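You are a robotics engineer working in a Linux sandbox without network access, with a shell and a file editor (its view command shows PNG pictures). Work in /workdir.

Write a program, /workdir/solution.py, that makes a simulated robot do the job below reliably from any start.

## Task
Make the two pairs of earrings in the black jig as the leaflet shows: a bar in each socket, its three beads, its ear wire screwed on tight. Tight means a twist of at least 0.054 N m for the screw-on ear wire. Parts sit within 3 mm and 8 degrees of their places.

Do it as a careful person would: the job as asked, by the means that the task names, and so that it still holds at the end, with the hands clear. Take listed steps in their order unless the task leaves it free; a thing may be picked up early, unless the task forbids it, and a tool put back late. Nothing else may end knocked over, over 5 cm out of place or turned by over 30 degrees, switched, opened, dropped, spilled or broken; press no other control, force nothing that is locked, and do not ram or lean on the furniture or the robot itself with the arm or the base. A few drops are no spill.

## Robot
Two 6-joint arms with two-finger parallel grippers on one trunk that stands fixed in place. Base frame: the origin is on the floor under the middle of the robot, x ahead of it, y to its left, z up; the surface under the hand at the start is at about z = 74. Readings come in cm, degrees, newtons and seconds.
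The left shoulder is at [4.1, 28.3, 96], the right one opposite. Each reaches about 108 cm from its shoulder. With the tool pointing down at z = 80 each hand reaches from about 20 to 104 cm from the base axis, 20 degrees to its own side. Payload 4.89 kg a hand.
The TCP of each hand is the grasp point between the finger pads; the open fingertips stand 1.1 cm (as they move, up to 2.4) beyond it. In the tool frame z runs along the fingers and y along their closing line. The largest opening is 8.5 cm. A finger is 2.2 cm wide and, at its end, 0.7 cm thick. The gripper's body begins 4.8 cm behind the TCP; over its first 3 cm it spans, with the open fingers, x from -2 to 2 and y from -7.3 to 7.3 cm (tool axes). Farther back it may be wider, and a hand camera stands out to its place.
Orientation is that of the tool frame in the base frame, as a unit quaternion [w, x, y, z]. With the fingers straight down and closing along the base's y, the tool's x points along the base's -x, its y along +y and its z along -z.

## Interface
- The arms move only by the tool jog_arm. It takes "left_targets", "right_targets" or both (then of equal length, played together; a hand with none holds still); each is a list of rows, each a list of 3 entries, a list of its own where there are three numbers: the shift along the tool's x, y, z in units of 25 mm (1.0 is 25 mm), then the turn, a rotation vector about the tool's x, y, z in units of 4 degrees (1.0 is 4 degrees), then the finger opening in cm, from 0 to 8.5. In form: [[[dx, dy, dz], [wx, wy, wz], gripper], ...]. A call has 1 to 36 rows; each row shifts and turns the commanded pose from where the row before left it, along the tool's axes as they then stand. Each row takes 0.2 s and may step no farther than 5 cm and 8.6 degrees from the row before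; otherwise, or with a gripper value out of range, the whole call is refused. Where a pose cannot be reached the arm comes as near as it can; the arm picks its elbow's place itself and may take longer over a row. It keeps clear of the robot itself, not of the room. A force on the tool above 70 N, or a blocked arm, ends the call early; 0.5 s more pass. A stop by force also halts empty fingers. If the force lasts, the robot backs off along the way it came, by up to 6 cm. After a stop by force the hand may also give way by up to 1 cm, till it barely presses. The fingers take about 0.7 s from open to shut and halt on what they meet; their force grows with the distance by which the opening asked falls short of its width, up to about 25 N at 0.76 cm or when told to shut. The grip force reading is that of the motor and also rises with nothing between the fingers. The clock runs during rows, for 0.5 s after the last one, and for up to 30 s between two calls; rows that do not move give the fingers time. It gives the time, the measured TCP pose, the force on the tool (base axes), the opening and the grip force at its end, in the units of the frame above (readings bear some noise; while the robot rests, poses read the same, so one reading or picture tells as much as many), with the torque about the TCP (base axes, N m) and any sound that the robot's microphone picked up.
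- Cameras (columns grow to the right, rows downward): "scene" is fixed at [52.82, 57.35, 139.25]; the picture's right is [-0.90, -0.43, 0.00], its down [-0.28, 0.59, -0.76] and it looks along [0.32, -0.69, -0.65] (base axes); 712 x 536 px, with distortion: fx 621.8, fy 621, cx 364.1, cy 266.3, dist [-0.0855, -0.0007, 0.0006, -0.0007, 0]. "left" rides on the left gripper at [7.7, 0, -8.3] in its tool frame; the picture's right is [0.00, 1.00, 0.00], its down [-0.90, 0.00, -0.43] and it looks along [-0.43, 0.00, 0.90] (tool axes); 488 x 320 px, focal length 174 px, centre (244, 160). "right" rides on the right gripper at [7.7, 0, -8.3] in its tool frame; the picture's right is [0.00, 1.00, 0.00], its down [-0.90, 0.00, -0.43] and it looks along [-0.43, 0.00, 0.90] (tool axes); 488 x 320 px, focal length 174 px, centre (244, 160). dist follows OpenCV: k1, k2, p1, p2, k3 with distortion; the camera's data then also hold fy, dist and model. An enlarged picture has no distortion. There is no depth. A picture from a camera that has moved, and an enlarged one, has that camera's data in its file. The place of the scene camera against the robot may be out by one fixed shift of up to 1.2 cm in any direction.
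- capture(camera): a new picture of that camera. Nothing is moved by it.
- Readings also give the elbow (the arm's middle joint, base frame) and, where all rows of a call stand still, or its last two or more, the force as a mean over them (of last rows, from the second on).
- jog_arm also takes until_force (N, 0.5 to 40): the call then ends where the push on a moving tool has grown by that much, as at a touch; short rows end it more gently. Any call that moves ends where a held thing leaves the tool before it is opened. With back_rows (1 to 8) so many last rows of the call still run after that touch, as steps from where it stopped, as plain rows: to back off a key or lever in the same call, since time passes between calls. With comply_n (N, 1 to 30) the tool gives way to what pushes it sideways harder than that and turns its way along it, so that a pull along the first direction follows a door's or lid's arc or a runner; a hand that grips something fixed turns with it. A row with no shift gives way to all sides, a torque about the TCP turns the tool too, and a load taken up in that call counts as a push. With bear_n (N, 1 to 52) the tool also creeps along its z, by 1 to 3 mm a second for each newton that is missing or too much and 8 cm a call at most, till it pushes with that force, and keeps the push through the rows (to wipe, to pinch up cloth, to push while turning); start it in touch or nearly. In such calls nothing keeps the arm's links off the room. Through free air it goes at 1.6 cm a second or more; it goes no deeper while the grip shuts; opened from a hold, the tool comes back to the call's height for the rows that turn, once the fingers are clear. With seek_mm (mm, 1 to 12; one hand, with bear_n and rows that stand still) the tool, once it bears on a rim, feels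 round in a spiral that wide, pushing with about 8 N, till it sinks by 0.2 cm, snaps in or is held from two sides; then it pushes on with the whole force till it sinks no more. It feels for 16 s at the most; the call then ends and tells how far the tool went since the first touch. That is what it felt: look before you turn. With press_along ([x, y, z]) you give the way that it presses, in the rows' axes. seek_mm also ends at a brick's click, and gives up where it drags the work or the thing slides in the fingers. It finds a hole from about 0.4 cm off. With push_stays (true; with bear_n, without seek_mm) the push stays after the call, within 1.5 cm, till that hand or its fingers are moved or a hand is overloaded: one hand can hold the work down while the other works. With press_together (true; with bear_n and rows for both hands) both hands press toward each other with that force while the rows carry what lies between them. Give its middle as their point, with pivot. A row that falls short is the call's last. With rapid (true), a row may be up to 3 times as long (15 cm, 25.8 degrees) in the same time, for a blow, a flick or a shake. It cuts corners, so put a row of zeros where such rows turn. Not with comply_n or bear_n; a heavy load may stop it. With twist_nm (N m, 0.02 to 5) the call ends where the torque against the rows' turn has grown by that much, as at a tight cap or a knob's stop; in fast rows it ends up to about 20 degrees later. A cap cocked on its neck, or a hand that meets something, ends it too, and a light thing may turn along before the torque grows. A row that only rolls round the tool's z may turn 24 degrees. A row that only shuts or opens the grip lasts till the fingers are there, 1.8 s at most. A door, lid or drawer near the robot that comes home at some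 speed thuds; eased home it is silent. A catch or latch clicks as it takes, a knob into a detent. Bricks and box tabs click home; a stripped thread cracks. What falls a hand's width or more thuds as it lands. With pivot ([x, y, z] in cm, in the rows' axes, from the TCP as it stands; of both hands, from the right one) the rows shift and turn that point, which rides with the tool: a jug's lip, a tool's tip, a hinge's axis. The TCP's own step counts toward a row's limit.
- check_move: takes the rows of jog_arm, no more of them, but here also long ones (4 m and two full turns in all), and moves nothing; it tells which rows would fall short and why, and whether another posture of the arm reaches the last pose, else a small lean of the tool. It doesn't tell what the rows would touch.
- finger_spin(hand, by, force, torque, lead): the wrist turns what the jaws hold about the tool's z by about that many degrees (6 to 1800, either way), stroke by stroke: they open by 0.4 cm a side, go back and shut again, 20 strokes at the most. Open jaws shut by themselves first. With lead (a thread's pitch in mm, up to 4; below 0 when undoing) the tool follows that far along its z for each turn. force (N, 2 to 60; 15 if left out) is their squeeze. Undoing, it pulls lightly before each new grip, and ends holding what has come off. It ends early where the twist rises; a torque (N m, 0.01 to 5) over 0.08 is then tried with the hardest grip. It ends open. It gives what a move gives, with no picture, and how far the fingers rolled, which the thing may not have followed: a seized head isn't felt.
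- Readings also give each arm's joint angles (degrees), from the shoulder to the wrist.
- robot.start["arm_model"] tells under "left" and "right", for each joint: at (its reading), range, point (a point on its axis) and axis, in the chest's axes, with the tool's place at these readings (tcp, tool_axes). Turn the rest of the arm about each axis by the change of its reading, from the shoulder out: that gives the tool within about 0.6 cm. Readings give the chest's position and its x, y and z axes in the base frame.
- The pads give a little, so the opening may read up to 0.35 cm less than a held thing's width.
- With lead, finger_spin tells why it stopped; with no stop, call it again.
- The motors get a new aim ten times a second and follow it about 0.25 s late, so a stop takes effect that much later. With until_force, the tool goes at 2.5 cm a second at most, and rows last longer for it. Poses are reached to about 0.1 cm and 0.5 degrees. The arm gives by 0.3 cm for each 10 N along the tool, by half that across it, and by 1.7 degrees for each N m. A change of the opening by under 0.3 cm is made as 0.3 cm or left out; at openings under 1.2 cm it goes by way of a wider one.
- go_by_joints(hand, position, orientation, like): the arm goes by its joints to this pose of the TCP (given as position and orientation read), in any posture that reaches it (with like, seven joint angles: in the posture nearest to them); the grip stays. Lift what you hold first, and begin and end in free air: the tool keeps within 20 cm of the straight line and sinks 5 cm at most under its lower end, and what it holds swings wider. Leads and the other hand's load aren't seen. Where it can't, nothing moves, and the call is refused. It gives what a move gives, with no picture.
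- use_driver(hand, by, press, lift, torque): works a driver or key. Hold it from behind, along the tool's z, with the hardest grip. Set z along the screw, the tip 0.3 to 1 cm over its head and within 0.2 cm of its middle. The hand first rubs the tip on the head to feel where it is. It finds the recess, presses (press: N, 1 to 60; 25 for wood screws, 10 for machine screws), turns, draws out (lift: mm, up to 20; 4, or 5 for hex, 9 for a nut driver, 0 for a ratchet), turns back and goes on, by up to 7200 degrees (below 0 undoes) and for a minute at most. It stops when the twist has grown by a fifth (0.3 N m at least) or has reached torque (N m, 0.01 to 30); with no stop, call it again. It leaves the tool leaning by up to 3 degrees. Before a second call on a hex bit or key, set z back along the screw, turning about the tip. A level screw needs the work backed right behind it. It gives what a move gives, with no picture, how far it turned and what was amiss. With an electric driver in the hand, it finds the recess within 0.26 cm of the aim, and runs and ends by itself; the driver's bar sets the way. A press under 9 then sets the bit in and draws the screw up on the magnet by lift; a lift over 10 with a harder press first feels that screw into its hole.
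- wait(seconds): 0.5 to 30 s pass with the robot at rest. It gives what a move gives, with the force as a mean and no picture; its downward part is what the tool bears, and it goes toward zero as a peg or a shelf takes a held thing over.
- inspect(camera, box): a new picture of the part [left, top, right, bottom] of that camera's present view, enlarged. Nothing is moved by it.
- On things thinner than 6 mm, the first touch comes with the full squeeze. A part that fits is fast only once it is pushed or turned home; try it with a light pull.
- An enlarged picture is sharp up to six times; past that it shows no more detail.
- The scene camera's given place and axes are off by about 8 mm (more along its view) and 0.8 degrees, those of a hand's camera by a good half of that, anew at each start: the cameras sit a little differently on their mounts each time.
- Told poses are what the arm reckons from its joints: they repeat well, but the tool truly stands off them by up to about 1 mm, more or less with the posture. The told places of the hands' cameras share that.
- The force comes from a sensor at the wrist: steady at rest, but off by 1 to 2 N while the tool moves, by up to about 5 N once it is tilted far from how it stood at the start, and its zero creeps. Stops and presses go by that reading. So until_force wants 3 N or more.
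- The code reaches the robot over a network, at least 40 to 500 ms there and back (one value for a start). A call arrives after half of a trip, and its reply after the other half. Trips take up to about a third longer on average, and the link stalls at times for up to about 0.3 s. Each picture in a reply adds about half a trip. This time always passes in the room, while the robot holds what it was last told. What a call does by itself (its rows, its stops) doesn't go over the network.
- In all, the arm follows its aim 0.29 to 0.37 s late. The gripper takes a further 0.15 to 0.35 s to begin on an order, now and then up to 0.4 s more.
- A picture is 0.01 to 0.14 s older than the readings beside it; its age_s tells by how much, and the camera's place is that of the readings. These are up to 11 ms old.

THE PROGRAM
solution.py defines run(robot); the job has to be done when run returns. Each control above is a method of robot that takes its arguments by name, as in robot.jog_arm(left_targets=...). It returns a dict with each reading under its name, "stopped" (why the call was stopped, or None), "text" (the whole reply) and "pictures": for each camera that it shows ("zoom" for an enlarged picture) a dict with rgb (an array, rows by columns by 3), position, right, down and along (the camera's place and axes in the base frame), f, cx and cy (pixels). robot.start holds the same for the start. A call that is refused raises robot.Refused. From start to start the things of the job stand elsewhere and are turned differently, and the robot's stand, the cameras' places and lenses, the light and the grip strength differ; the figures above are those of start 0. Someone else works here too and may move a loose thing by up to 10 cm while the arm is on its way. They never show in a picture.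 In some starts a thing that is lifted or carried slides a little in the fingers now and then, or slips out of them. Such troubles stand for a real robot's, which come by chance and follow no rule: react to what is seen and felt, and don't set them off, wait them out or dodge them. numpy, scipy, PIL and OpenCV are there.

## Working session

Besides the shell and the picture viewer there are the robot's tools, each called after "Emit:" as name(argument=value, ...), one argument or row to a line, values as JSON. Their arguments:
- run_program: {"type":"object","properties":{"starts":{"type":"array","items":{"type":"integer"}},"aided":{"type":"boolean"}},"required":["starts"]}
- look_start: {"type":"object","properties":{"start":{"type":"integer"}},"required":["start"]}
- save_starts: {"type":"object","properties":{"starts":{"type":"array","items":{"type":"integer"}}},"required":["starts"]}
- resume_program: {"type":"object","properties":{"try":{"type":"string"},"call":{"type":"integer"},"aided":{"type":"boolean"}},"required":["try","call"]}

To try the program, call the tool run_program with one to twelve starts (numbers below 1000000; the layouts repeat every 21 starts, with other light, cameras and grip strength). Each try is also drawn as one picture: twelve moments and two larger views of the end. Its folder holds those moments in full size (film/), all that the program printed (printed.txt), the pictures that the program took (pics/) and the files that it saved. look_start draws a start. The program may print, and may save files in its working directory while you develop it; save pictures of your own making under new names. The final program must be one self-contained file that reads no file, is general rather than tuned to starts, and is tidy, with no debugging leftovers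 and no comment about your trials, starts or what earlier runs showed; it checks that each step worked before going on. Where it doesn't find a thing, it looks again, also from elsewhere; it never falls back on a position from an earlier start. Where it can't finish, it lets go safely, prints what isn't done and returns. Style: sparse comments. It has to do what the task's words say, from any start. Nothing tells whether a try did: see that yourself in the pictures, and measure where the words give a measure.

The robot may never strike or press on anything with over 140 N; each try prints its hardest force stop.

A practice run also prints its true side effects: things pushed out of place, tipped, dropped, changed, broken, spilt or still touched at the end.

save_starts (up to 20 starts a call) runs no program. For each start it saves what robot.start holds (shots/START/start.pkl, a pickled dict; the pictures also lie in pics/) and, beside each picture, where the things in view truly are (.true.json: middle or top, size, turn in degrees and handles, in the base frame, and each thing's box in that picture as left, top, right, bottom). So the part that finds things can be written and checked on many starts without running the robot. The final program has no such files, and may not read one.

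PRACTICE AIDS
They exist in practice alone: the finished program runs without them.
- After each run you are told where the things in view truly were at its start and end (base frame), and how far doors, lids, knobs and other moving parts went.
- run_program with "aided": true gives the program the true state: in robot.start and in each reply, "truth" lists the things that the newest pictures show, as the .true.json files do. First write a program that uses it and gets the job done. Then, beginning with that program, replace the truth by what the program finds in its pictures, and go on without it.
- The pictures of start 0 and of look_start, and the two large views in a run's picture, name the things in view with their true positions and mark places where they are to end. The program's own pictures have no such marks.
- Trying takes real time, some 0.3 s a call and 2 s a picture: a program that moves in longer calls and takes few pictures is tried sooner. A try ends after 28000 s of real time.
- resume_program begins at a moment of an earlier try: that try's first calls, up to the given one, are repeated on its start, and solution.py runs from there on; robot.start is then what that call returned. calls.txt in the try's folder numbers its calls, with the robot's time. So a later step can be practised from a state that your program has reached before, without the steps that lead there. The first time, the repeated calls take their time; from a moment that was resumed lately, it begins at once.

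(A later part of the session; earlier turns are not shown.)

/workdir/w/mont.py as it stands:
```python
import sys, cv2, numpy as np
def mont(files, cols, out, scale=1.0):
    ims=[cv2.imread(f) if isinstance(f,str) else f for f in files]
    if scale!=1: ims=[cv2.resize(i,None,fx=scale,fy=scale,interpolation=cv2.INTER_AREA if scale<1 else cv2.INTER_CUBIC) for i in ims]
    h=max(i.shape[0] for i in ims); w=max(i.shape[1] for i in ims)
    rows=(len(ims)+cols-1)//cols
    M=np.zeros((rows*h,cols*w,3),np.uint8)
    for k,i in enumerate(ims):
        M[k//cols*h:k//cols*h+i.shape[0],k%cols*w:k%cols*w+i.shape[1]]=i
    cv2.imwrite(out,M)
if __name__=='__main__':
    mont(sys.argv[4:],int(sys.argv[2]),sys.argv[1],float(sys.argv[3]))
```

View /workdir/w/m1.png

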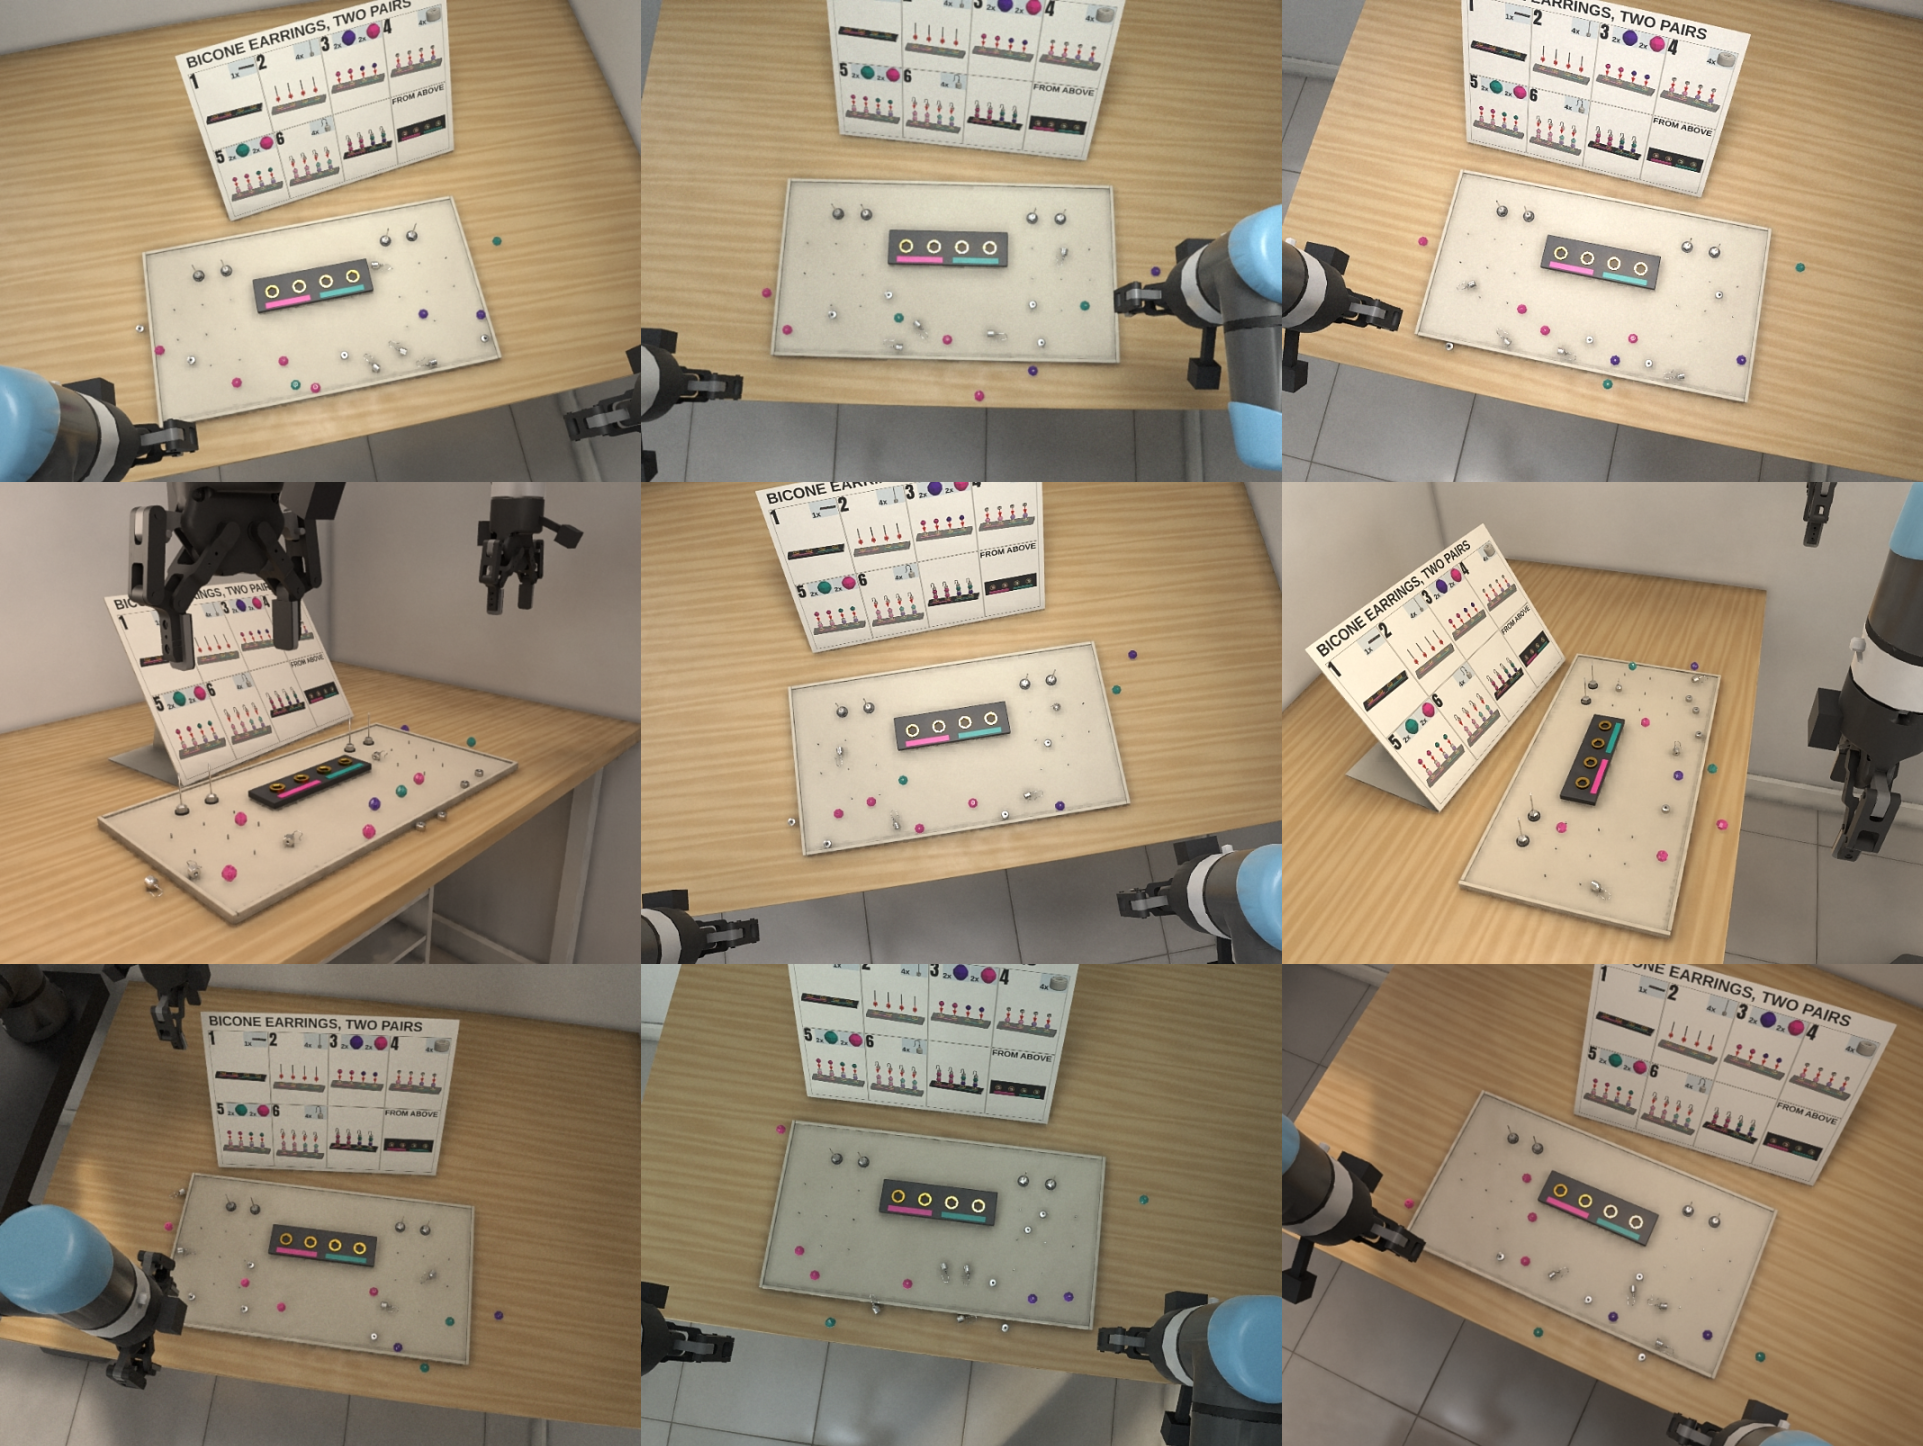

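View /workdir/w/m2.png

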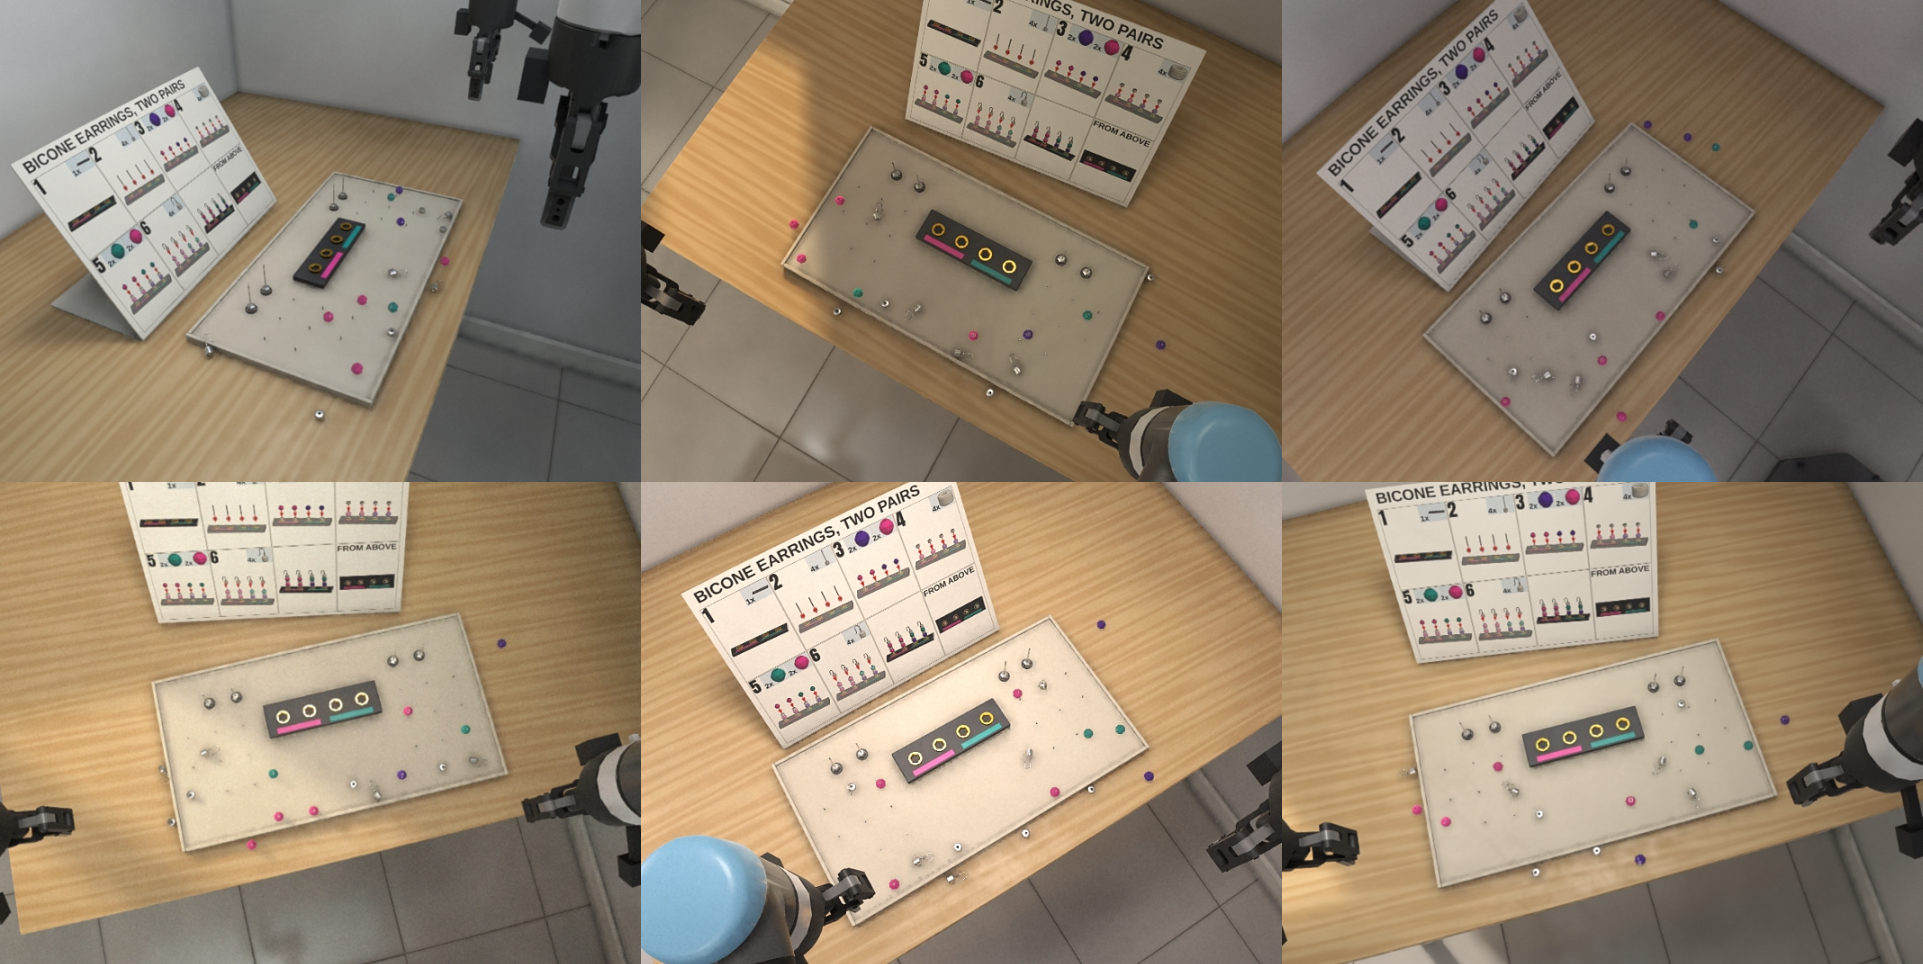

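```bash
cd /workdir && python3 - <<'E'
import json,pickle,collections
for s in [1,2,5,10,12,19]:
    T={}
    for c in ['scene','left','right']:
        for t in json.load(open(f'shots/{s}/pics/000_{c}.true.json'))['things']:
            T[(t['name'],tuple(t['centre']))]=t
    print(s)
    for k in sorted(T): t=T[k];print('   ',t['name'],t['centre'],t['yaw'],t['tilt'],t['foot_top_z'])
E
python3 - <<'E'
import json,pickle,collections
for s in range(21):
    T={}
    for c in ['scene','left','right']:
        for t in json.load(open(f'/workdir/shots/{s}/pics/000_{c}.true.json'))['things']:
            T[(t['name'],tuple(t['centre']))]=t
    print(s,[(T[k]['centre'][:2],T[k]['yaw']) for k in sorted(T) if 'bar' in k[0]], 'tilts',[T[k]['tilt'] for k in sorted(T) if T[k]['tilt']])
E
cat > solution.py <<'E'
import numpy as np
def run(robot):
    r = robot.inspect(camera="scene", box=[270, 0, 620, 180])
    r = robot.inspect(camera="scene", box=[280, 20, 400, 110])
    r = robot.inspect(camera="scene", box=[400, 20, 520, 110])
    r = robot.inspect(camera="scene", box=[500, 20, 620, 110])
    r = robot.inspect(camera="scene", box=[280, 85, 400, 175])
    r = robot.inspect(camera="scene", box=[380, 85, 500, 175])
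    r = robot.inspect(camera="scene", box=[480, 85, 600, 175])
    r = robot.inspect(camera="scene", box=[300, 220, 470, 320])
    r = robot.inspect(camera="scene", box=[240, 190, 320, 250])
    r = robot.inspect(camera="scene", box=[330, 320, 410, 380])
    print(r['text'])
    print({k:(v.shape if k=='rgb' else v) for k,v in r['pictures']['zoom'].items()})
    print([a for a in dir(robot) if not a.startswith('_')])
E
```

```text
1
    chunky pink bicone [68.4, 11.3, 75.6] -66.0 0 [74.8, 76.4]
    chunky pink bicone [69.4, 23.2, 75.6] -105.0 0 [74.8, 76.4]
    chunky pink bicone [75.8, 8.9, 75.6] 162.0 0 [74.8, 76.4]
    chunky pink bicone [82.5, 25.6, 75.6] -67.0 5 [74.7, 76.5]
    chunky purple bicone [70.8, -11.5, 75.6] -95.0 0 [74.8, 76.4]
    chunky purple bicone [78.5, -21.5, 75.6] -166.0 0 [74.8, 76.4]
    chunky teal bicone [65.4, 0.5, 74.8] 106.0 0 [74.0, 75.6]
    chunky teal bicone [84.1, -33.7, 74.8] 103.0 0 [74.0, 75.6]
    earring bar [89.7, -18.3, 77.6] -90.0 0 [74.8, 80.4]
    earring bar [89.7, -13.7, 77.6] -90.0 0 [74.8, 80.4]
    earring bar [89.7, 13.3, 77.6] -90.0 0 [74.8, 80.4]
    earring bar [89.7, 17.9, 77.6] -90.0 0 [74.8, 80.4]
    silver rondelle [65.5, -5.7, 74.4] -31.0 0 [74.0, 74.8]
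    silver rondelle [80.8, 15.3, 75.2] 168.0 0 [74.8, 75.6]
    silver rondelle [92.1, 28.7, 74.4] 95.0 0 [74.0, 74.8]
    silver rondelle [92.9, -28.9, 74.4] 143.0 0 [74.0, 74.8]
2
    chunky pink bicone [72.4, 23.7, 75.6] -6.0 0 [74.8, 76.4]
    chunky pink bicone [74.4, -13.8, 75.7] -157.0 0 [74.9, 76.5]
    chunky pink bicone [77.9, 16.9, 75.6] 96.0 0 [74.8, 76.4]
    chunky pink bicone [83.5, 14.5, 75.6] 142.0 0 [74.8, 76.4]
    chunky purple bicone [81.8, -33.5, 74.8] 38.0 0 [74.0, 75.6]
    chunky purple bicone [83.2, -17.5, 75.6] 14.0 0 [74.8, 76.4]
    chunky teal bicone [69.8, -25.7, 75.6] 59.0 0 [74.8, 76.4]
    chunky teal bicone [90.6, -30.9, 74.8] 60.0 0 [74.0, 75.6]
    earring bar [89.7, -18.3, 77.6] -90.0 0 [74.8, 80.4]
    earring bar [89.7, -13.7, 77.6] -90.0 0 [74.8, 80.4]
    earring bar [89.7, 13.3, 77.6] -90.0 0 [74.8, 80.4]
    earring bar [89.7, 17.9, 77.6] -90.0 0 [74.8, 80.4]
    silver rondelle [65.3, -3.7, 74.4] 120.0 0 [74.0, 74.8]
    silver rondelle [68.2, -17.0, 75.2] 144.0 0 [74.8, 75.6]
    silver rondelle [68.9, 16.9, 75.2] 171.0 0 [74.8, 75.6]
    silver rondelle [76.5, 23.8, 75.2] 71.0 0 [74.8, 75.6]
5
    chunky pink bicone [73.1, 0.5, 75.6] 75.0 0 [74.8, 76.4]
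    chunky pink bicone [77.1, 6.9, 75.6] 31.0 0 [74.8, 76.4]
    chunky pink bicone [78.8, 2.7, 75.6] 117.0 0 [74.8, 76.4]
    chunky pink bicone [90.6, 18.6, 74.8] -52.0 0 [74.0, 75.6]
    chunky purple bicone [70.4, -7.5, 75.6] 112.0 0 [74.8, 76.4]
    chunky purple bicone [83.6, -32.6, 75.6] -13.0 0 [74.8, 76.4]
    chunky teal bicone [72.9, -43.9, 74.8] 168.0 0 [74.0, 75.6]
    chunky teal bicone [78.9, -0.8, 75.6] 50.0 0 [74.8, 76.4]
    earring bar [89.7, -28.3, 77.6] -90.0 0 [74.8, 80.4]
    earring bar [89.7, -23.7, 77.6] -90.0 0 [74.8, 80.4]
    earring bar [89.7, 3.3, 77.6] -90.0 0 [74.8, 80.4]
    earring bar [89.7, 7.9, 77.6] -90.0 0 [74.8, 80.4]
    silver rondelle [70.7, -17.8, 75.2] -67.0 0 [74.8, 75.6]
    silver rondelle [71.2, 15.4, 75.2] 150.0 0 [74.8, 75.6]
    silver rondelle [81.2, 13.5, 75.2] -9.0 0 [74.8, 75.6]
    silver rondelle [83.6, -22.6, 75.2] -127.0 0 [74.8, 75.6]
10
    chunky pink bicone [73.1, -2.5, 75.6] -139.0 0 [74.8, 76.4]
    chunky pink bicone [75.8, -11.6, 75.6] 43.0 0 [74.8, 76.4]
    chunky pink bicone [77.5, 10.2, 75.6] 157.0 0 [74.8, 76.4]
    chunky pink bicone [78.6, 4.7, 75.6] 18.0 0 [74.8, 76.4]
    chunky purple bicone [73.1, -25.5, 75.6] 14.0 0 [74.8, 76.4]
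    chunky purple bicone [97.2, -43.5, 74.8] -30.0 0 [74.0, 75.6]
    chunky teal bicone [81.3, -0.9, 75.6] 77.0 0 [74.8, 76.4]
    chunky teal bicone [91.3, -39.2, 74.8] -109.0 0 [74.0, 75.6]
    earring bar [94.7, -28.3, 77.6] -90.0 0 [74.8, 80.4]
    earring bar [94.7, -23.7, 77.6] -90.0 0 [74.8, 80.4]
    earring bar [94.7, 3.3, 77.6] -90.0 0 [74.8, 80.4]
    earring bar [94.7, 7.9, 77.6] -90.0 0 [74.8, 80.4]
    silver rondelle [73.0, 12.6, 75.2] -108.0 0 [74.8, 75.6]
    silver rondelle [73.2, -16.5, 75.2] 141.0 0 [74.8, 75.6]
    silver rondelle [77.5, 18.2, 74.4] -9.0 0 [74.0, 74.8]
    silver rondelle [83.8, -25.6, 75.2] 51.0 0 [74.8, 75.6]
12
    chunky pink bicone [46.4, -0.7, 74.8] -94.0 0 [74.0, 75.6]
    chunky pink bicone [62.7, -9.5, 75.6] 71.0 0 [74.8, 76.4]
    chunky pink bicone [69.7, -12.9, 75.6] 65.0 0 [74.8, 76.4]
    chunky pink bicone [85.1, -8.1, 75.6] 102.0 0 [74.8, 76.4]
    chunky purple bicone [90.1, -17.1, 75.6] 81.0 5 [74.8, 76.5]
    chunky purple bicone [107.0, -9.3, 74.8] -60.0 0 [74.0, 75.6]
    chunky teal bicone [94.9, -19.7, 74.8] 64.0 0 [74.0, 75.6]
    chunky teal bicone [98.5, -11.6, 75.6] -57.0 0 [74.8, 76.4]
    earring bar [57.1, 4.7, 77.6] 0.0 0 [74.8, 80.4]
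    earring bar [61.7, 4.7, 77.6] 0.0 0 [74.8, 80.4]
    earring bar [88.7, 4.7, 77.6] 0.0 0 [74.8, 80.4]
    earring bar [93.3, 4.7, 77.6] 0.0 0 [74.8, 80.4]
    silver rondelle [53.8, -13.2, 75.2] 148.0 0 [74.8, 75.6]
    silver rondelle [63.0, -6.1, 75.2] -115.0 0 [74.8, 75.6]
    silver rondelle [63.4, -14.0, 75.2] -1.0 0 [74.8, 75.6]
    silver rondelle [86.0, -15.7, 75.2] -142.0 0 [74.8, 75.6]
19
    chunky pink bicone [68.4, -19.6, 75.6] -43.0 0 [74.8, 76.4]
    chunky pink bicone [68.9, 8.6, 75.6] -178.0 0 [74.8, 76.4]
    chunky pink bicone [83.6, 3.0, 75.6] -43.0 0 [74.8, 76.4]
    chunky pink bicone [85.6, -23.7, 75.6] -94.0 0 [74.8, 76.4]
    chunky purple bicone [62.9, -34.2, 74.7] 137.0 55 [73.4, 76.1]
    chunky purple bicone [89.5, -43.9, 74.8] -137.0 0 [74.0, 75.6]
    chunky teal bicone [71.6, -34.6, 75.6] -56.0 0 [74.8, 76.4]
    chunky teal bicone [73.7, -29.7, 75.6] -48.0 0 [74.8, 76.4]
    earring bar [89.7, -28.3, 77.6] -90.0 0 [74.8, 80.4]
    earring bar [89.7, -23.7, 77.6] -90.0 0 [74.8, 80.4]
    earring bar [89.7, 3.3, 77.6] -90.0 0 [74.8, 80.4]
    earring bar [89.7, 7.9, 77.6] -90.0 0 [74.8, 80.4]
    silver rondelle [65.4, -12.4, 74.4] 149.0 0 [74.0, 74.8]
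    silver rondelle [65.9, -25.1, 74.4] 60.0 0 [74.0, 74.8]
    silver rondelle [68.9, -2.3, 75.2] -18.0 0 [74.8, 75.6]
    silver rondelle [85.6, 7.2, 75.2] 134.0 0 [74.8, 75.6]
0 [([89.7, -18.3], -90.0), ([89.7, -13.7], -90.0), ([89.7, 13.3], -90.0), ([89.7, 17.9], -90.0)] tilts [6, 5]
1 [([89.7, -18.3], -90.0), ([89.7, -13.7], -90.0), ([89.7, 13.3], -90.0), ([89.7, 17.9], -90.0)] tilts [5]
2 [([89.7, -18.3], -90.0), ([89.7, -13.7], -90.0), ([89.7, 13.3], -90.0), ([89.7, 17.9], -90.0)] tilts []
3 [([89.7, -23.3], -90.0), ([89.7, -18.7], -90.0), ([89.7, 8.3], -90.0), ([89.7, 12.9], -90.0)] tilts []
4 [([89.7, -13.3], -90.0), ([89.7, -8.7], -90.0), ([89.7, 18.3], -90.0), ([89.7, 22.9], -90.0)] tilts []
5 [([89.7, -28.3], -90.0), ([89.7, -23.7], -90.0), ([89.7, 3.3], -90.0), ([89.7, 7.9], -90.0)] tilts []
6 [([89.7, -18.3], -90.0), ([89.7, -13.7], -90.0), ([89.7, 13.3], -90.0), ([89.7, 17.9], -90.0)] tilts [5]
7 [([89.7, -18.3], -90.0), ([89.7, -13.7], -90.0), ([89.7, 13.3], -90.0), ([89.7, 17.9], -90.0)] tilts [55]
8 [([89.7, -18.3], -90.0), ([89.7, -13.7], -90.0), ([89.7, 13.3], -90.0), ([89.7, 17.9], -90.0)] tilts [180]
9 [([89.7, -18.3], -90.0), ([89.7, -13.7], -90.0), ([89.7, 13.3], -90.0), ([89.7, 17.9], -90.0)] tilts []
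10 [([94.7, -28.3], -90.0), ([94.7, -23.7], -90.0), ([94.7, 3.3], -90.0), ([94.7, 7.9], -90.0)] tilts []
11 [([89.7, -23.3], -90.0), ([89.7, -18.7], -90.0), ([89.7, 8.3], -90.0), ([89.7, 12.9], -90.0)] tilts [90]
12 [([57.1, 4.7], 0.0), ([61.7, 4.7], 0.0), ([88.7, 4.7], 0.0), ([93.3, 4.7], 0.0)] tilts [5]
13 [([89.7, -18.3], -90.0), ([89.7, -13.7], -90.0), ([89.7, 13.3], -90.0), ([89.7, 17.9], -90.0)] tilts [125]
14 [([89.7, -18.3], -90.0), ([89.7, -13.7], -90.0), ([89.7, 13.3], -90.0), ([89.7, 17.9], -90.0)] tilts [55]
15 [([89.7, -18.3], -90.0), ([89.7, -13.7], -90.0), ([89.7, 13.3], -90.0), ([89.7, 17.9], -90.0)] tilts []
16 [([89.7, -18.3], -90.0), ([89.7, -13.7], -90.0), ([89.7, 13.3], -90.0), ([89.7, 17.9], -90.0)] tilts []
17 [([89.7, -18.3], -90.0), ([89.7, -13.7], -90.0), ([89.7, 13.3], -90.0), ([89.7, 17.9], -90.0)] tilts [90]
18 [([89.7, -23.3], -90.0), ([89.7, -18.7], -90.0), ([89.7, 8.3], -90.0), ([89.7, 12.9], -90.0)] tilts []
19 [([89.7, -28.3], -90.0), ([89.7, -23.7], -90.0), ([89.7, 3.3], -90.0), ([89.7, 7.9], -90.0)] tilts [55]
20 [([89.7, -18.3], -90.0), ([89.7, -13.7], -90.0), ([89.7, 13.3], -90.0), ([89.7, 17.9], -90.0)] tilts [90]
```

Emit:
run_program(
  starts=[4],
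  aided=true,
)

```text
start 4: the program ran to its end; ended at 1 s after 10 calls; force stops 0; side effects: none; picture: runs/003_start4/film.png
truly, at the start (base frame, cm): earring bar middle [89.7, 18.3, 77.6], turned -90.0 degrees; chunky pink bicone middle [65.3, -8.7, 74.8], turned -74.0 degrees; silver rondelle middle [81.0, 23.7, 75.2], turned 5.0 degrees; chunky pink bicone middle [72.2, 33.1, 74.8], turned -78.0 degrees; earring bar middle [89.7, 22.9, 77.6], turned -90.0 degrees; chunky pink bicone middle [69.2, 16.6, 75.6], turned 45.0 degrees; silver rondelle middle [70.6, 10.6, 75.2], turned -38.0 degrees; chunky pink bicone middle [71.1, 2.5, 75.6], turned 180.0 degrees; earring bar middle [89.7, -8.7, 77.6], turned -90.0 degrees; chunky purple bicone middle [74.0, -10.0, 75.6], turned 77.0 degrees; silver rondelle middle [76.9, -6.1, 75.2], turned 76.0 degrees; chunky teal bicone middle [65.4, -17.8, 74.8], turned -166.0 degrees; earring bar middle [89.7, -13.3, 77.6], turned -90.0 degrees; chunky purple bicone middle [82.3, -18.8, 75.6], turned -117.0 degrees; silver rondelle middle [70.4, -6.2, 75.2], turned 102.0 degrees; chunky teal bicone middle [85.5, -20.2, 75.6], turned -78.0 degrees
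truly, at the end (base frame, cm): earring bar middle [89.7, 18.3, 77.6], turned -90.0 degrees; chunky pink bicone middle [65.3, -8.7, 74.8], turned -74.0 degrees; silver rondelle middle [81.0, 23.7, 75.2], turned 5.0 degrees; chunky pink bicone middle [72.2, 33.1, 74.8], turned -78.0 degrees; earring bar middle [89.7, 22.9, 77.6], turned -90.0 degrees; chunky pink bicone middle [69.2, 16.6, 75.6], turned 45.0 degrees; silver rondelle middle [70.6, 10.6, 75.2], turned -38.0 degrees; chunky pink bicone middle [71.1, 2.5, 75.6], turned 180.0 degrees; earring bar middle [89.7, -8.7, 77.6], turned -90.0 degrees; chunky purple bicone middle [74.0, -10.0, 75.6], turned 77.0 degrees; silver rondelle middle [76.9, -6.1, 75.2], turned 76.0 degrees; chunky teal bicone middle [65.4, -17.8, 74.8], turned -166.0 degrees; earring bar middle [89.7, -13.3, 77.6], turned -90.0 degrees; chunky purple bicone middle [82.3, -18.8, 75.6], turned -117.0 degrees; silver rondelle middle [70.4, -6.2, 75.2], turned 102.0 degrees; chunky teal bicone middle [85.5, -20.2, 75.6], turned -78.0 degrees
8.87 times; it has an f, cx and cy of its own
{'position': array([ 61.78,   5.3 , 169.49]), 'right': array([ 0.0221, -0.9998,  0.    ]), 'down': array([-0.9751, -0.0216, -0.2208]), 'along': array([ 0.2207,  0.0049, -0.9753]), 'f': 5976.6, 'cx': 303.2, 'cy': -475.9, 'age_s': 0.042, 'rgb': (539, 712, 3)}
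['Refused', 'start']
```

```bash
cd /workdir && ls -R runs/003_start4 | head -60; cat runs/003_start4/calls.txt; cat runs/003_start4/printed.txt; python3 w/mont.py w/m1.png 3 0.9 $(ls runs/003_start4/pics/*zoom*.png | tail -9)
```

```text
runs/003_start4:
calls.txt
film
film.png
pics
printed.txt
solution.py

runs/003_start4/film:
00_0s.png
01_0s.png
02_0s.png
03_0s.png
04_0s.png
05_0s.png
06_1s.png
07_1s.png
08_1s.png
09_1s.png
10_1s.png
11_1s.png

runs/003_start4/pics:
000_left.json
000_left.png
000_right.json
000_right.png
000_scene.json
000_scene.png
001_zoom.json
001_zoom.png
002_zoom.json
002_zoom.png
003_zoom.json
003_zoom.png
004_zoom.json
004_zoom.png
005_zoom.json
005_zoom.png
006_zoom.json
006_zoom.png
007_zoom.json
007_zoom.png
008_zoom.json
008_zoom.png
009_zoom.json
009_zoom.png
010_zoom.json
010_zoom.png
1 0.1 s inspect
2 0.1 s inspect
3 0.2 s inspect
4 0.3 s inspect
5 0.4 s inspect
6 0.4 s inspect
7 0.5 s inspect
8 0.6 s inspect
9 0.7 s inspect
10 0.8 s inspect
8.87 times; it has an f, cx and cy of its own
{'position': array([ 61.78,   5.3 , 169.49]), 'right': array([ 0.0221, -0.9998,  0.    ]), 'down': array([-0.9751, -0.0216, -0.2208]), 'along': array([ 0.2207,  0.0049, -0.9753]), 'f': 5976.6, 'cx': 303.2, 'cy': -475.9, 'age_s': 0.042, 'rgb': (539, 712, 3)}
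['Refused', 'start']
```

View /workdir/w/m1.png

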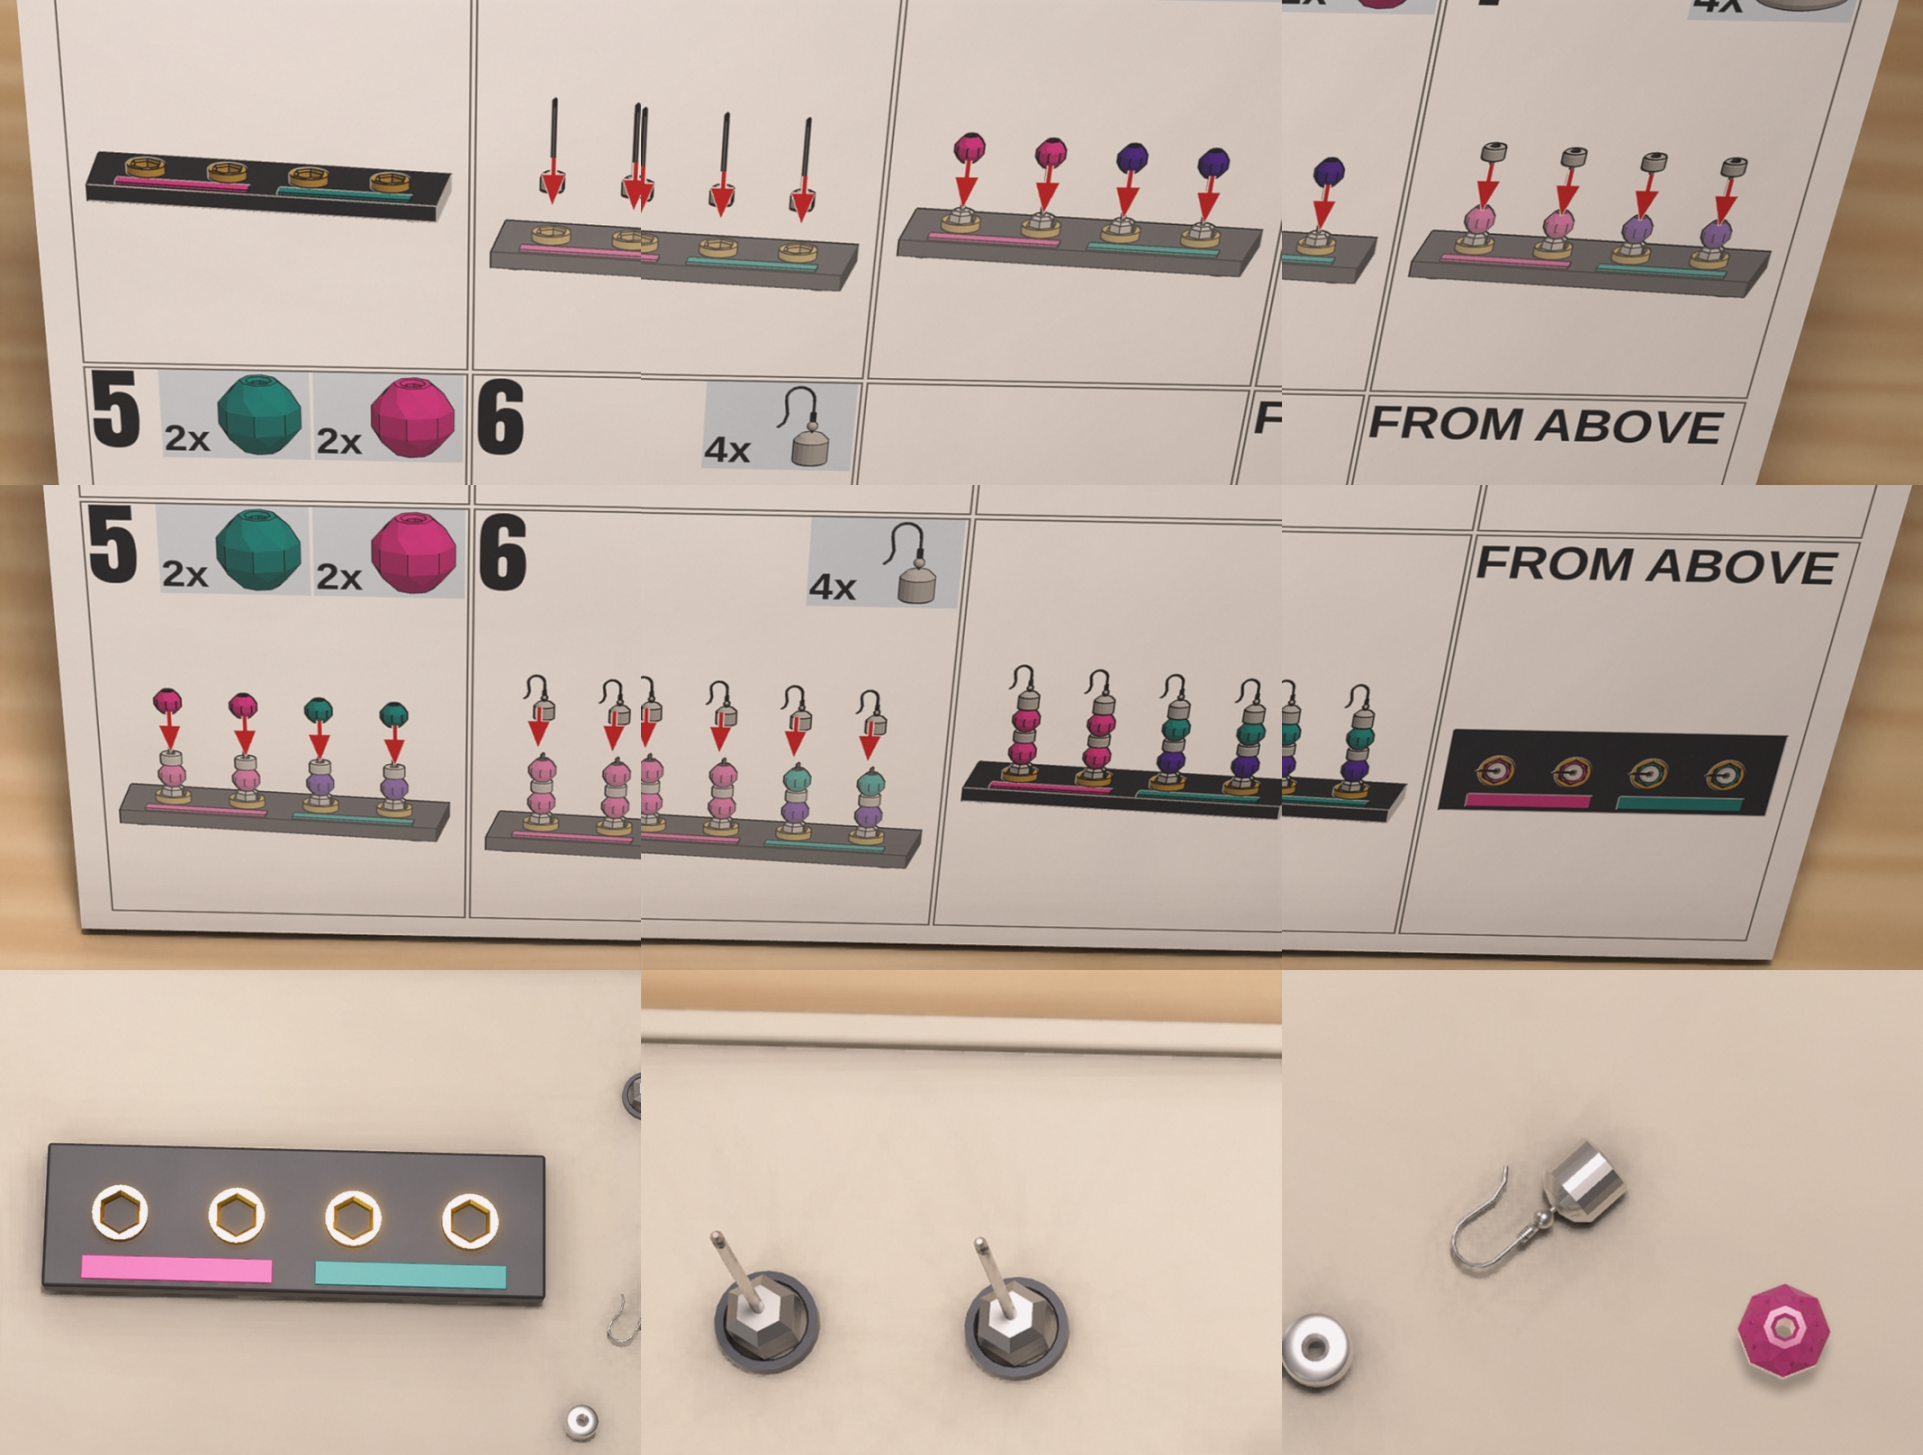

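```bash
cd /workdir && mkdir -p dev && cat > dev/base0.py <<'E'
import numpy as np, pickle, time, cv2
from scipy.spatial.transform import Rotation as Rot
np.set_printoptions(precision=3, suppress=True, linewidth=160)
def qR(q): return Rot.from_quat([q[1],q[2],q[3],q[0]]).as_matrix()
def rv(v): return Rot.from_rotvec(np.radians(np.asarray(v,float))).as_matrix()
DOWN=np.diag([-1.,1,-1])
def ori(yaw=0,tilt=0): return rv([0,0,yaw])@rv([0,-tilt,0])@DOWN
class H:
    def __init__(s,robot,n):
        s.robot=robot;s.n=n;s.upd(robot.start);s.cp,s.cR=s.p.copy(),s.R.copy();s.g=min(8.5,s.open)
    def upd(s,r):
        s.r=r;s.p=np.array(r[s.n+'_position'],float);s.R=qR(r[s.n+'_orientation']);s.open=r[s.n+'_opening']
    def rows(s,p,R,g,step=3.,turn=6.,n=None):
        w=Rot.from_matrix(s.cR.T@R).as_rotvec(degrees=True)
        n=n or max(1,int(np.ceil(max(np.linalg.norm(p-s.cp)/step,np.linalg.norm(w)/turn))))
        out=[];Rk=s.cR
        for k in range(n):
            out.append([list(map(float,Rk.T@(p-s.cp)/n/2.5)),list(map(float,w/n/4)),float(g)]);Rk=Rk@rv(w/n)
        return out
    def go(s,p=None,R=None,g=None,step=3.,turn=6.,n=None,still=0,**k):
        p=s.cp if p is None else np.array(p,float);R=s.cR if R is None else R;g=s.g if g is None else g
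        rows=s.rows(p,R,g,step,turn,n)+[[[0,0,0],[0,0,0],float(g)]]*still
        for i in range(0,len(rows),36):
            r=s.robot.jog_arm(**{s.n+'_targets':rows[i:i+36]},**k)
        s.cp,s.cR,s.g=p.copy(),R.copy(),g;s.upd(r)
        if r['stopped']: print('STOP',r['stopped']); s.cp,s.cR=s.p.copy(),s.R.copy()
        return r
    def show(s,t=''):
        print(t,'t',s.r['time_s'],'p',s.p,'err',s.p-s.cp,Rot.from_matrix(s.R@s.cR.T).as_rotvec(degrees=True),'open',s.open,'F',s.r[s.n+'_wrist_force'],'M',s.r[s.n+'_moment'],'gf',s.r[s.n+'_grip_force'])
def proj(pic,X):
    d=np.asarray(X,float)-pic['position'];z=d@pic['along']
    return np.stack([pic['cx']+pic['f']*(d@pic['right'])/z,pic['cy']+pic['f']*(d@pic['down'])/z],-1)
def campic(h):
    return dict(position=h.p+h.R@[7.7,0,-8.3],right=h.R@[0,1,0],down=h.R@[-.903,0,-.43],along=h.R@[-.43,0,.903],f=174.5,cx=244,cy=160)
def zoom(h,X,w=81):
    u,v=proj(campic(h),X);hh=w*320/488
    u=np.clip(u,w/2,488-w/2);v=np.clip(v,hh/2,320-hh/2)
    return h.robot.inspect(camera=h.n,box=[int(u-w/2),int(v-hh/2),int(u+w/2),int(v+hh/2)])
E
cat dev/base0.py > solution.py; cat >> solution.py <<'E'
def run(robot):
    L,R=H(robot,'left'),H(robot,'right')
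    t=time.time()
    r=R.go([75,-8,95],ori(0));R.show('a');print(r['text'],list(r.keys()),list(r['pictures'].keys()),time.time()-t)
    r=R.go();R.show('still')
    r=robot.wait(seconds=1);R.upd(r);R.show('wait')
    t=time.time();r=robot.capture(camera='right');print(r['text'],list(r.keys()),time.time()-t)
    for d in [[.02,0,0],[.02,0,0],[.05,0,0],[-.05,0,0],[-.02,0,0],[0,.03,0],[0,.03,0],[0,-.1,0],[0,0,.03],[0,0,.03],[0,0,-.1]]:
        R.go(R.cp+d);R.show(str(d))
    R.go([83,-4,84],ori(0),g=2.5);R.show('b')
    r=robot.wait(seconds=1);R.upd(r);R.show('wait')
    robot.capture(camera='right')
    t=time.time();r=zoom(R,[84.5,-2,76]);print(r['text'],{k:(v.shape if k=='rgb' else v) for k,v in r['pictures']['zoom'].items()},time.time()-t)
    r=robot.inspect(camera='right',box=[200,150,300,250]);print(r['text'],{k:(v.shape if k=='rgb' else v) for k,v in r['pictures']['zoom'].items()})
    r=robot.inspect(camera='right',box=[220,100,280,250]);print(r['text'],{k:(v.shape if k=='rgb' else v) for k,v in r['pictures']['zoom'].items()})
    print(robot.check_move(right_targets=R.rows(np.array([95.,10,80]),ori(0),2.5))['text'])
    print(robot.check_move(right_targets=R.rows(np.array([80.,0,84]),ori(0),2.5)))
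    R.go([86,-8.7,84],ori(0));R.show('c')
    zoom(R,[89.7,-8.7,77.5],120)
    zoom(R,[89.7,-8.7,76],60)
    R.go([75,-8,90],ori(0));
    R.go([70,-8,80],ori(0));R.show('d')
    zoom(R,[74,-10,75.6],60)
    zoom(R,[70.4,-6.2,75.2],60)
    r=robot.capture(camera='right')
    print(r.get('truth'))
E
```

```text
(no output)
```

Emit:
run_program(
  starts=[4],
  aided=true,
)

```text
start 4: the program ran to its end; ended at 23 s after 31 calls; force stops 0; side effects: none; picture: runs/004_start4/film.png
truly, at the start (base frame, cm): earring bar middle [89.7, 18.3, 77.6], turned -90.0 degrees; chunky pink bicone middle [65.3, -8.7, 74.8], turned -74.0 degrees; silver rondelle middle [81.0, 23.7, 75.2], turned 5.0 degrees; chunky pink bicone middle [72.2, 33.1, 74.8], turned -78.0 degrees; earring bar middle [89.7, 22.9, 77.6], turned -90.0 degrees; chunky pink bicone middle [69.2, 16.6, 75.6], turned 45.0 degrees; silver rondelle middle [70.6, 10.6, 75.2], turned -38.0 degrees; chunky pink bicone middle [71.1, 2.5, 75.6], turned 180.0 degrees; earring bar middle [89.7, -8.7, 77.6], turned -90.0 degrees; chunky purple bicone middle [74.0, -10.0, 75.6], turned 77.0 degrees; silver rondelle middle [76.9, -6.1, 75.2], turned 76.0 degrees; chunky teal bicone middle [65.4, -17.8, 74.8], turned -166.0 degrees; earring bar middle [89.7, -13.3, 77.6], turned -90.0 degrees; chunky purple bicone middle [82.3, -18.8, 75.6], turned -117.0 degrees; silver rondelle middle [70.4, -6.2, 75.2], turned 102.0 degrees; chunky teal bicone middle [85.5, -20.2, 75.6], turned -78.0 degrees
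truly, at the end (base frame, cm): earring bar middle [89.7, 18.3, 77.6], turned -90.0 degrees; chunky pink bicone middle [65.3, -8.7, 74.8], turned -74.0 degrees; silver rondelle middle [81.0, 23.7, 75.2], turned 5.0 degrees; chunky pink bicone middle [72.2, 33.1, 74.8], turned -78.0 degrees; earring bar middle [89.7, 22.9, 77.6], turned -90.0 degrees; chunky pink bicone middle [69.2, 16.6, 75.6], turned 45.0 degrees; silver rondelle middle [70.6, 10.6, 75.2], turned -38.0 degrees; chunky pink bicone middle [71.1, 2.5, 75.6], turned 180.0 degrees; earring bar middle [89.7, -8.7, 77.6], turned -90.0 degrees; chunky purple bicone middle [74.0, -10.0, 75.6], turned 77.0 degrees; silver rondelle middle [76.9, -6.1, 75.2], turned 76.0 degrees; chunky teal bicone middle [65.4, -17.8, 74.8], turned -166.0 degrees; earring bar middle [89.7, -13.3, 77.6], turned -90.0 degrees; chunky purple bicone middle [82.3, -18.8, 75.6], turned -117.0 degrees; silver rondelle middle [70.4, -6.2, 75.2], turned 102.0 degrees; chunky teal bicone middle [85.5, -20.2, 75.6], turned -78.0 degrees
], 'pictures': {}}
c t 19.8 p [86.02 -8.74 84.01] err [ 0.02 -0.04  0.01] [ 0.    -0.115  0.   ] open 2.52 F [-0.2, 0.4, -0.3] M [-0.08, -0.03, 0.01] gf 0.1
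d t 23.2 p [70.06 -8.06 80.02] err [ 0.06 -0.06  0.02] [ 0.    -0.115  0.   ] open 2.52 F [-0.2, 0.2, 0.2] M [-0.04, -0.02, 0.02] gf 0.1
[{'name': 'earring bar', 'centre': [89.7, 18.3, 77.6], 'size': [1.2, 1.4, 5.6], 'yaw': -90.0, 'tilt': 0, 'foot_top_z': [74.8, 80.4]}, {'name': 'chunky pink bicone', 'centre': [65.3, -8.7, 74.8], 'size': [1.6, 1.6, 1.6], 'yaw': -74.0, 'tilt': 0, 'foot_top_z': [74.0, 75.6]}, {'name': 'silver rondelle', 'centre': [81.0, 23.7, 75.2], 'size': [1.2, 1.2, 0.8], 'yaw': 5.0, 'tilt': 0, 'foot_top_z': [74.8, 75.6]}, {'name': 'chunky pink bicone', 'centre': [72.2, 33.1, 74.8], 'size': [1.6, 1.6, 1.6], 'yaw': -78.0, 'tilt': 0, 'foot_top_z': [74.0, 75.6]}, {'name': 'earring bar', 'centre': [89.7, 22.9, 77.6], 'size': [1.2, 1.4, 5.6], 'yaw': -90.0, 'tilt': 0, 'foot_top_z': [74.8, 80.4]}, {'name': 'chunky pink bicone', 'centre': [69.2, 16.6, 75.6], 'size': [1.6, 1.6, 1.6], 'yaw': 45.0, 'tilt': 0, 'foot_top_z': [74.8, 76.4]}, {'name': 'silver rondelle', 'centre': [70.6, 10.6, 75.2], 'size': [1.2, 1.2, 0.8], 'yaw': -38.0, 'tilt': 0, 'foot_top_z': [74.8, 75.6]}, {'name': 'chunky pink bicone', 'centre': [71.1, 2.5, 75.6], 'size': [1.6, 1.6, 1.6], 'yaw': 180.0, 'tilt': 0, 'foot_top_z': [74.8, 76.4]}, {'name': 'earring bar', 'centre': [89.7, -8.7, 77.6], 'size': [1.2, 1.4, 5.6], 'yaw': -90.0, 'tilt': 0, 'foot_top_z': [74.8, 80.4]}, {'name': 'chunky purple bicone', 'centre': [74.0, -10.0, 75.6], 'size': [1.6, 1.6, 1.6], 'yaw': 77.0, 'tilt': 0, 'foot_top_z': [74.8, 76.4]}, {'name': 'silver rondelle', 'centre': [76.9, -6.1, 75.2], 'size': [1.2, 1.2, 0.8], 'yaw': 76.0, 'tilt': 0, 'foot_top_z': [74.8, 75.6]}, {'name': 'chunky teal bicone', 'centre': [65.4, -17.8, 74.8], 'size': [1.6, 1.6, 1.6], 'yaw': -166.0, 'tilt': 0, 'foot_top_z': [74.0, 75.6]}, {'name': 'earring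 bar', 'centre': [89.7, -13.3, 77.6], 'size': [1.2, 1.4, 5.6], 'yaw': -90.0, 'tilt': 0, 'foot_top_z': [74.8, 80.4]}, {'name': 'chunky purple bicone', 'centre': [82.3, -18.8, 75.6], 'size': [1.6, 1.6, 1.6], 'yaw': -117.0, 'tilt': 0, 'foot_top_z': [74.8, 76.4]}, {'name': 'silver rondelle', 'centre': [70.4, -6.2, 75.2], 'size': [1.2, 1.2, 0.8], 'yaw': 102.0, 'tilt': 0, 'foot_top_z': [74.8, 75.6]}, {'name': 'chunky teal bicone', 'centre': [85.5, -20.2, 75.6], 'size': [1.6, 1.6, 1.6], 'yaw': -78.0, 'tilt': 0, 'foot_top_z': [74.8, 76.4]}]
```

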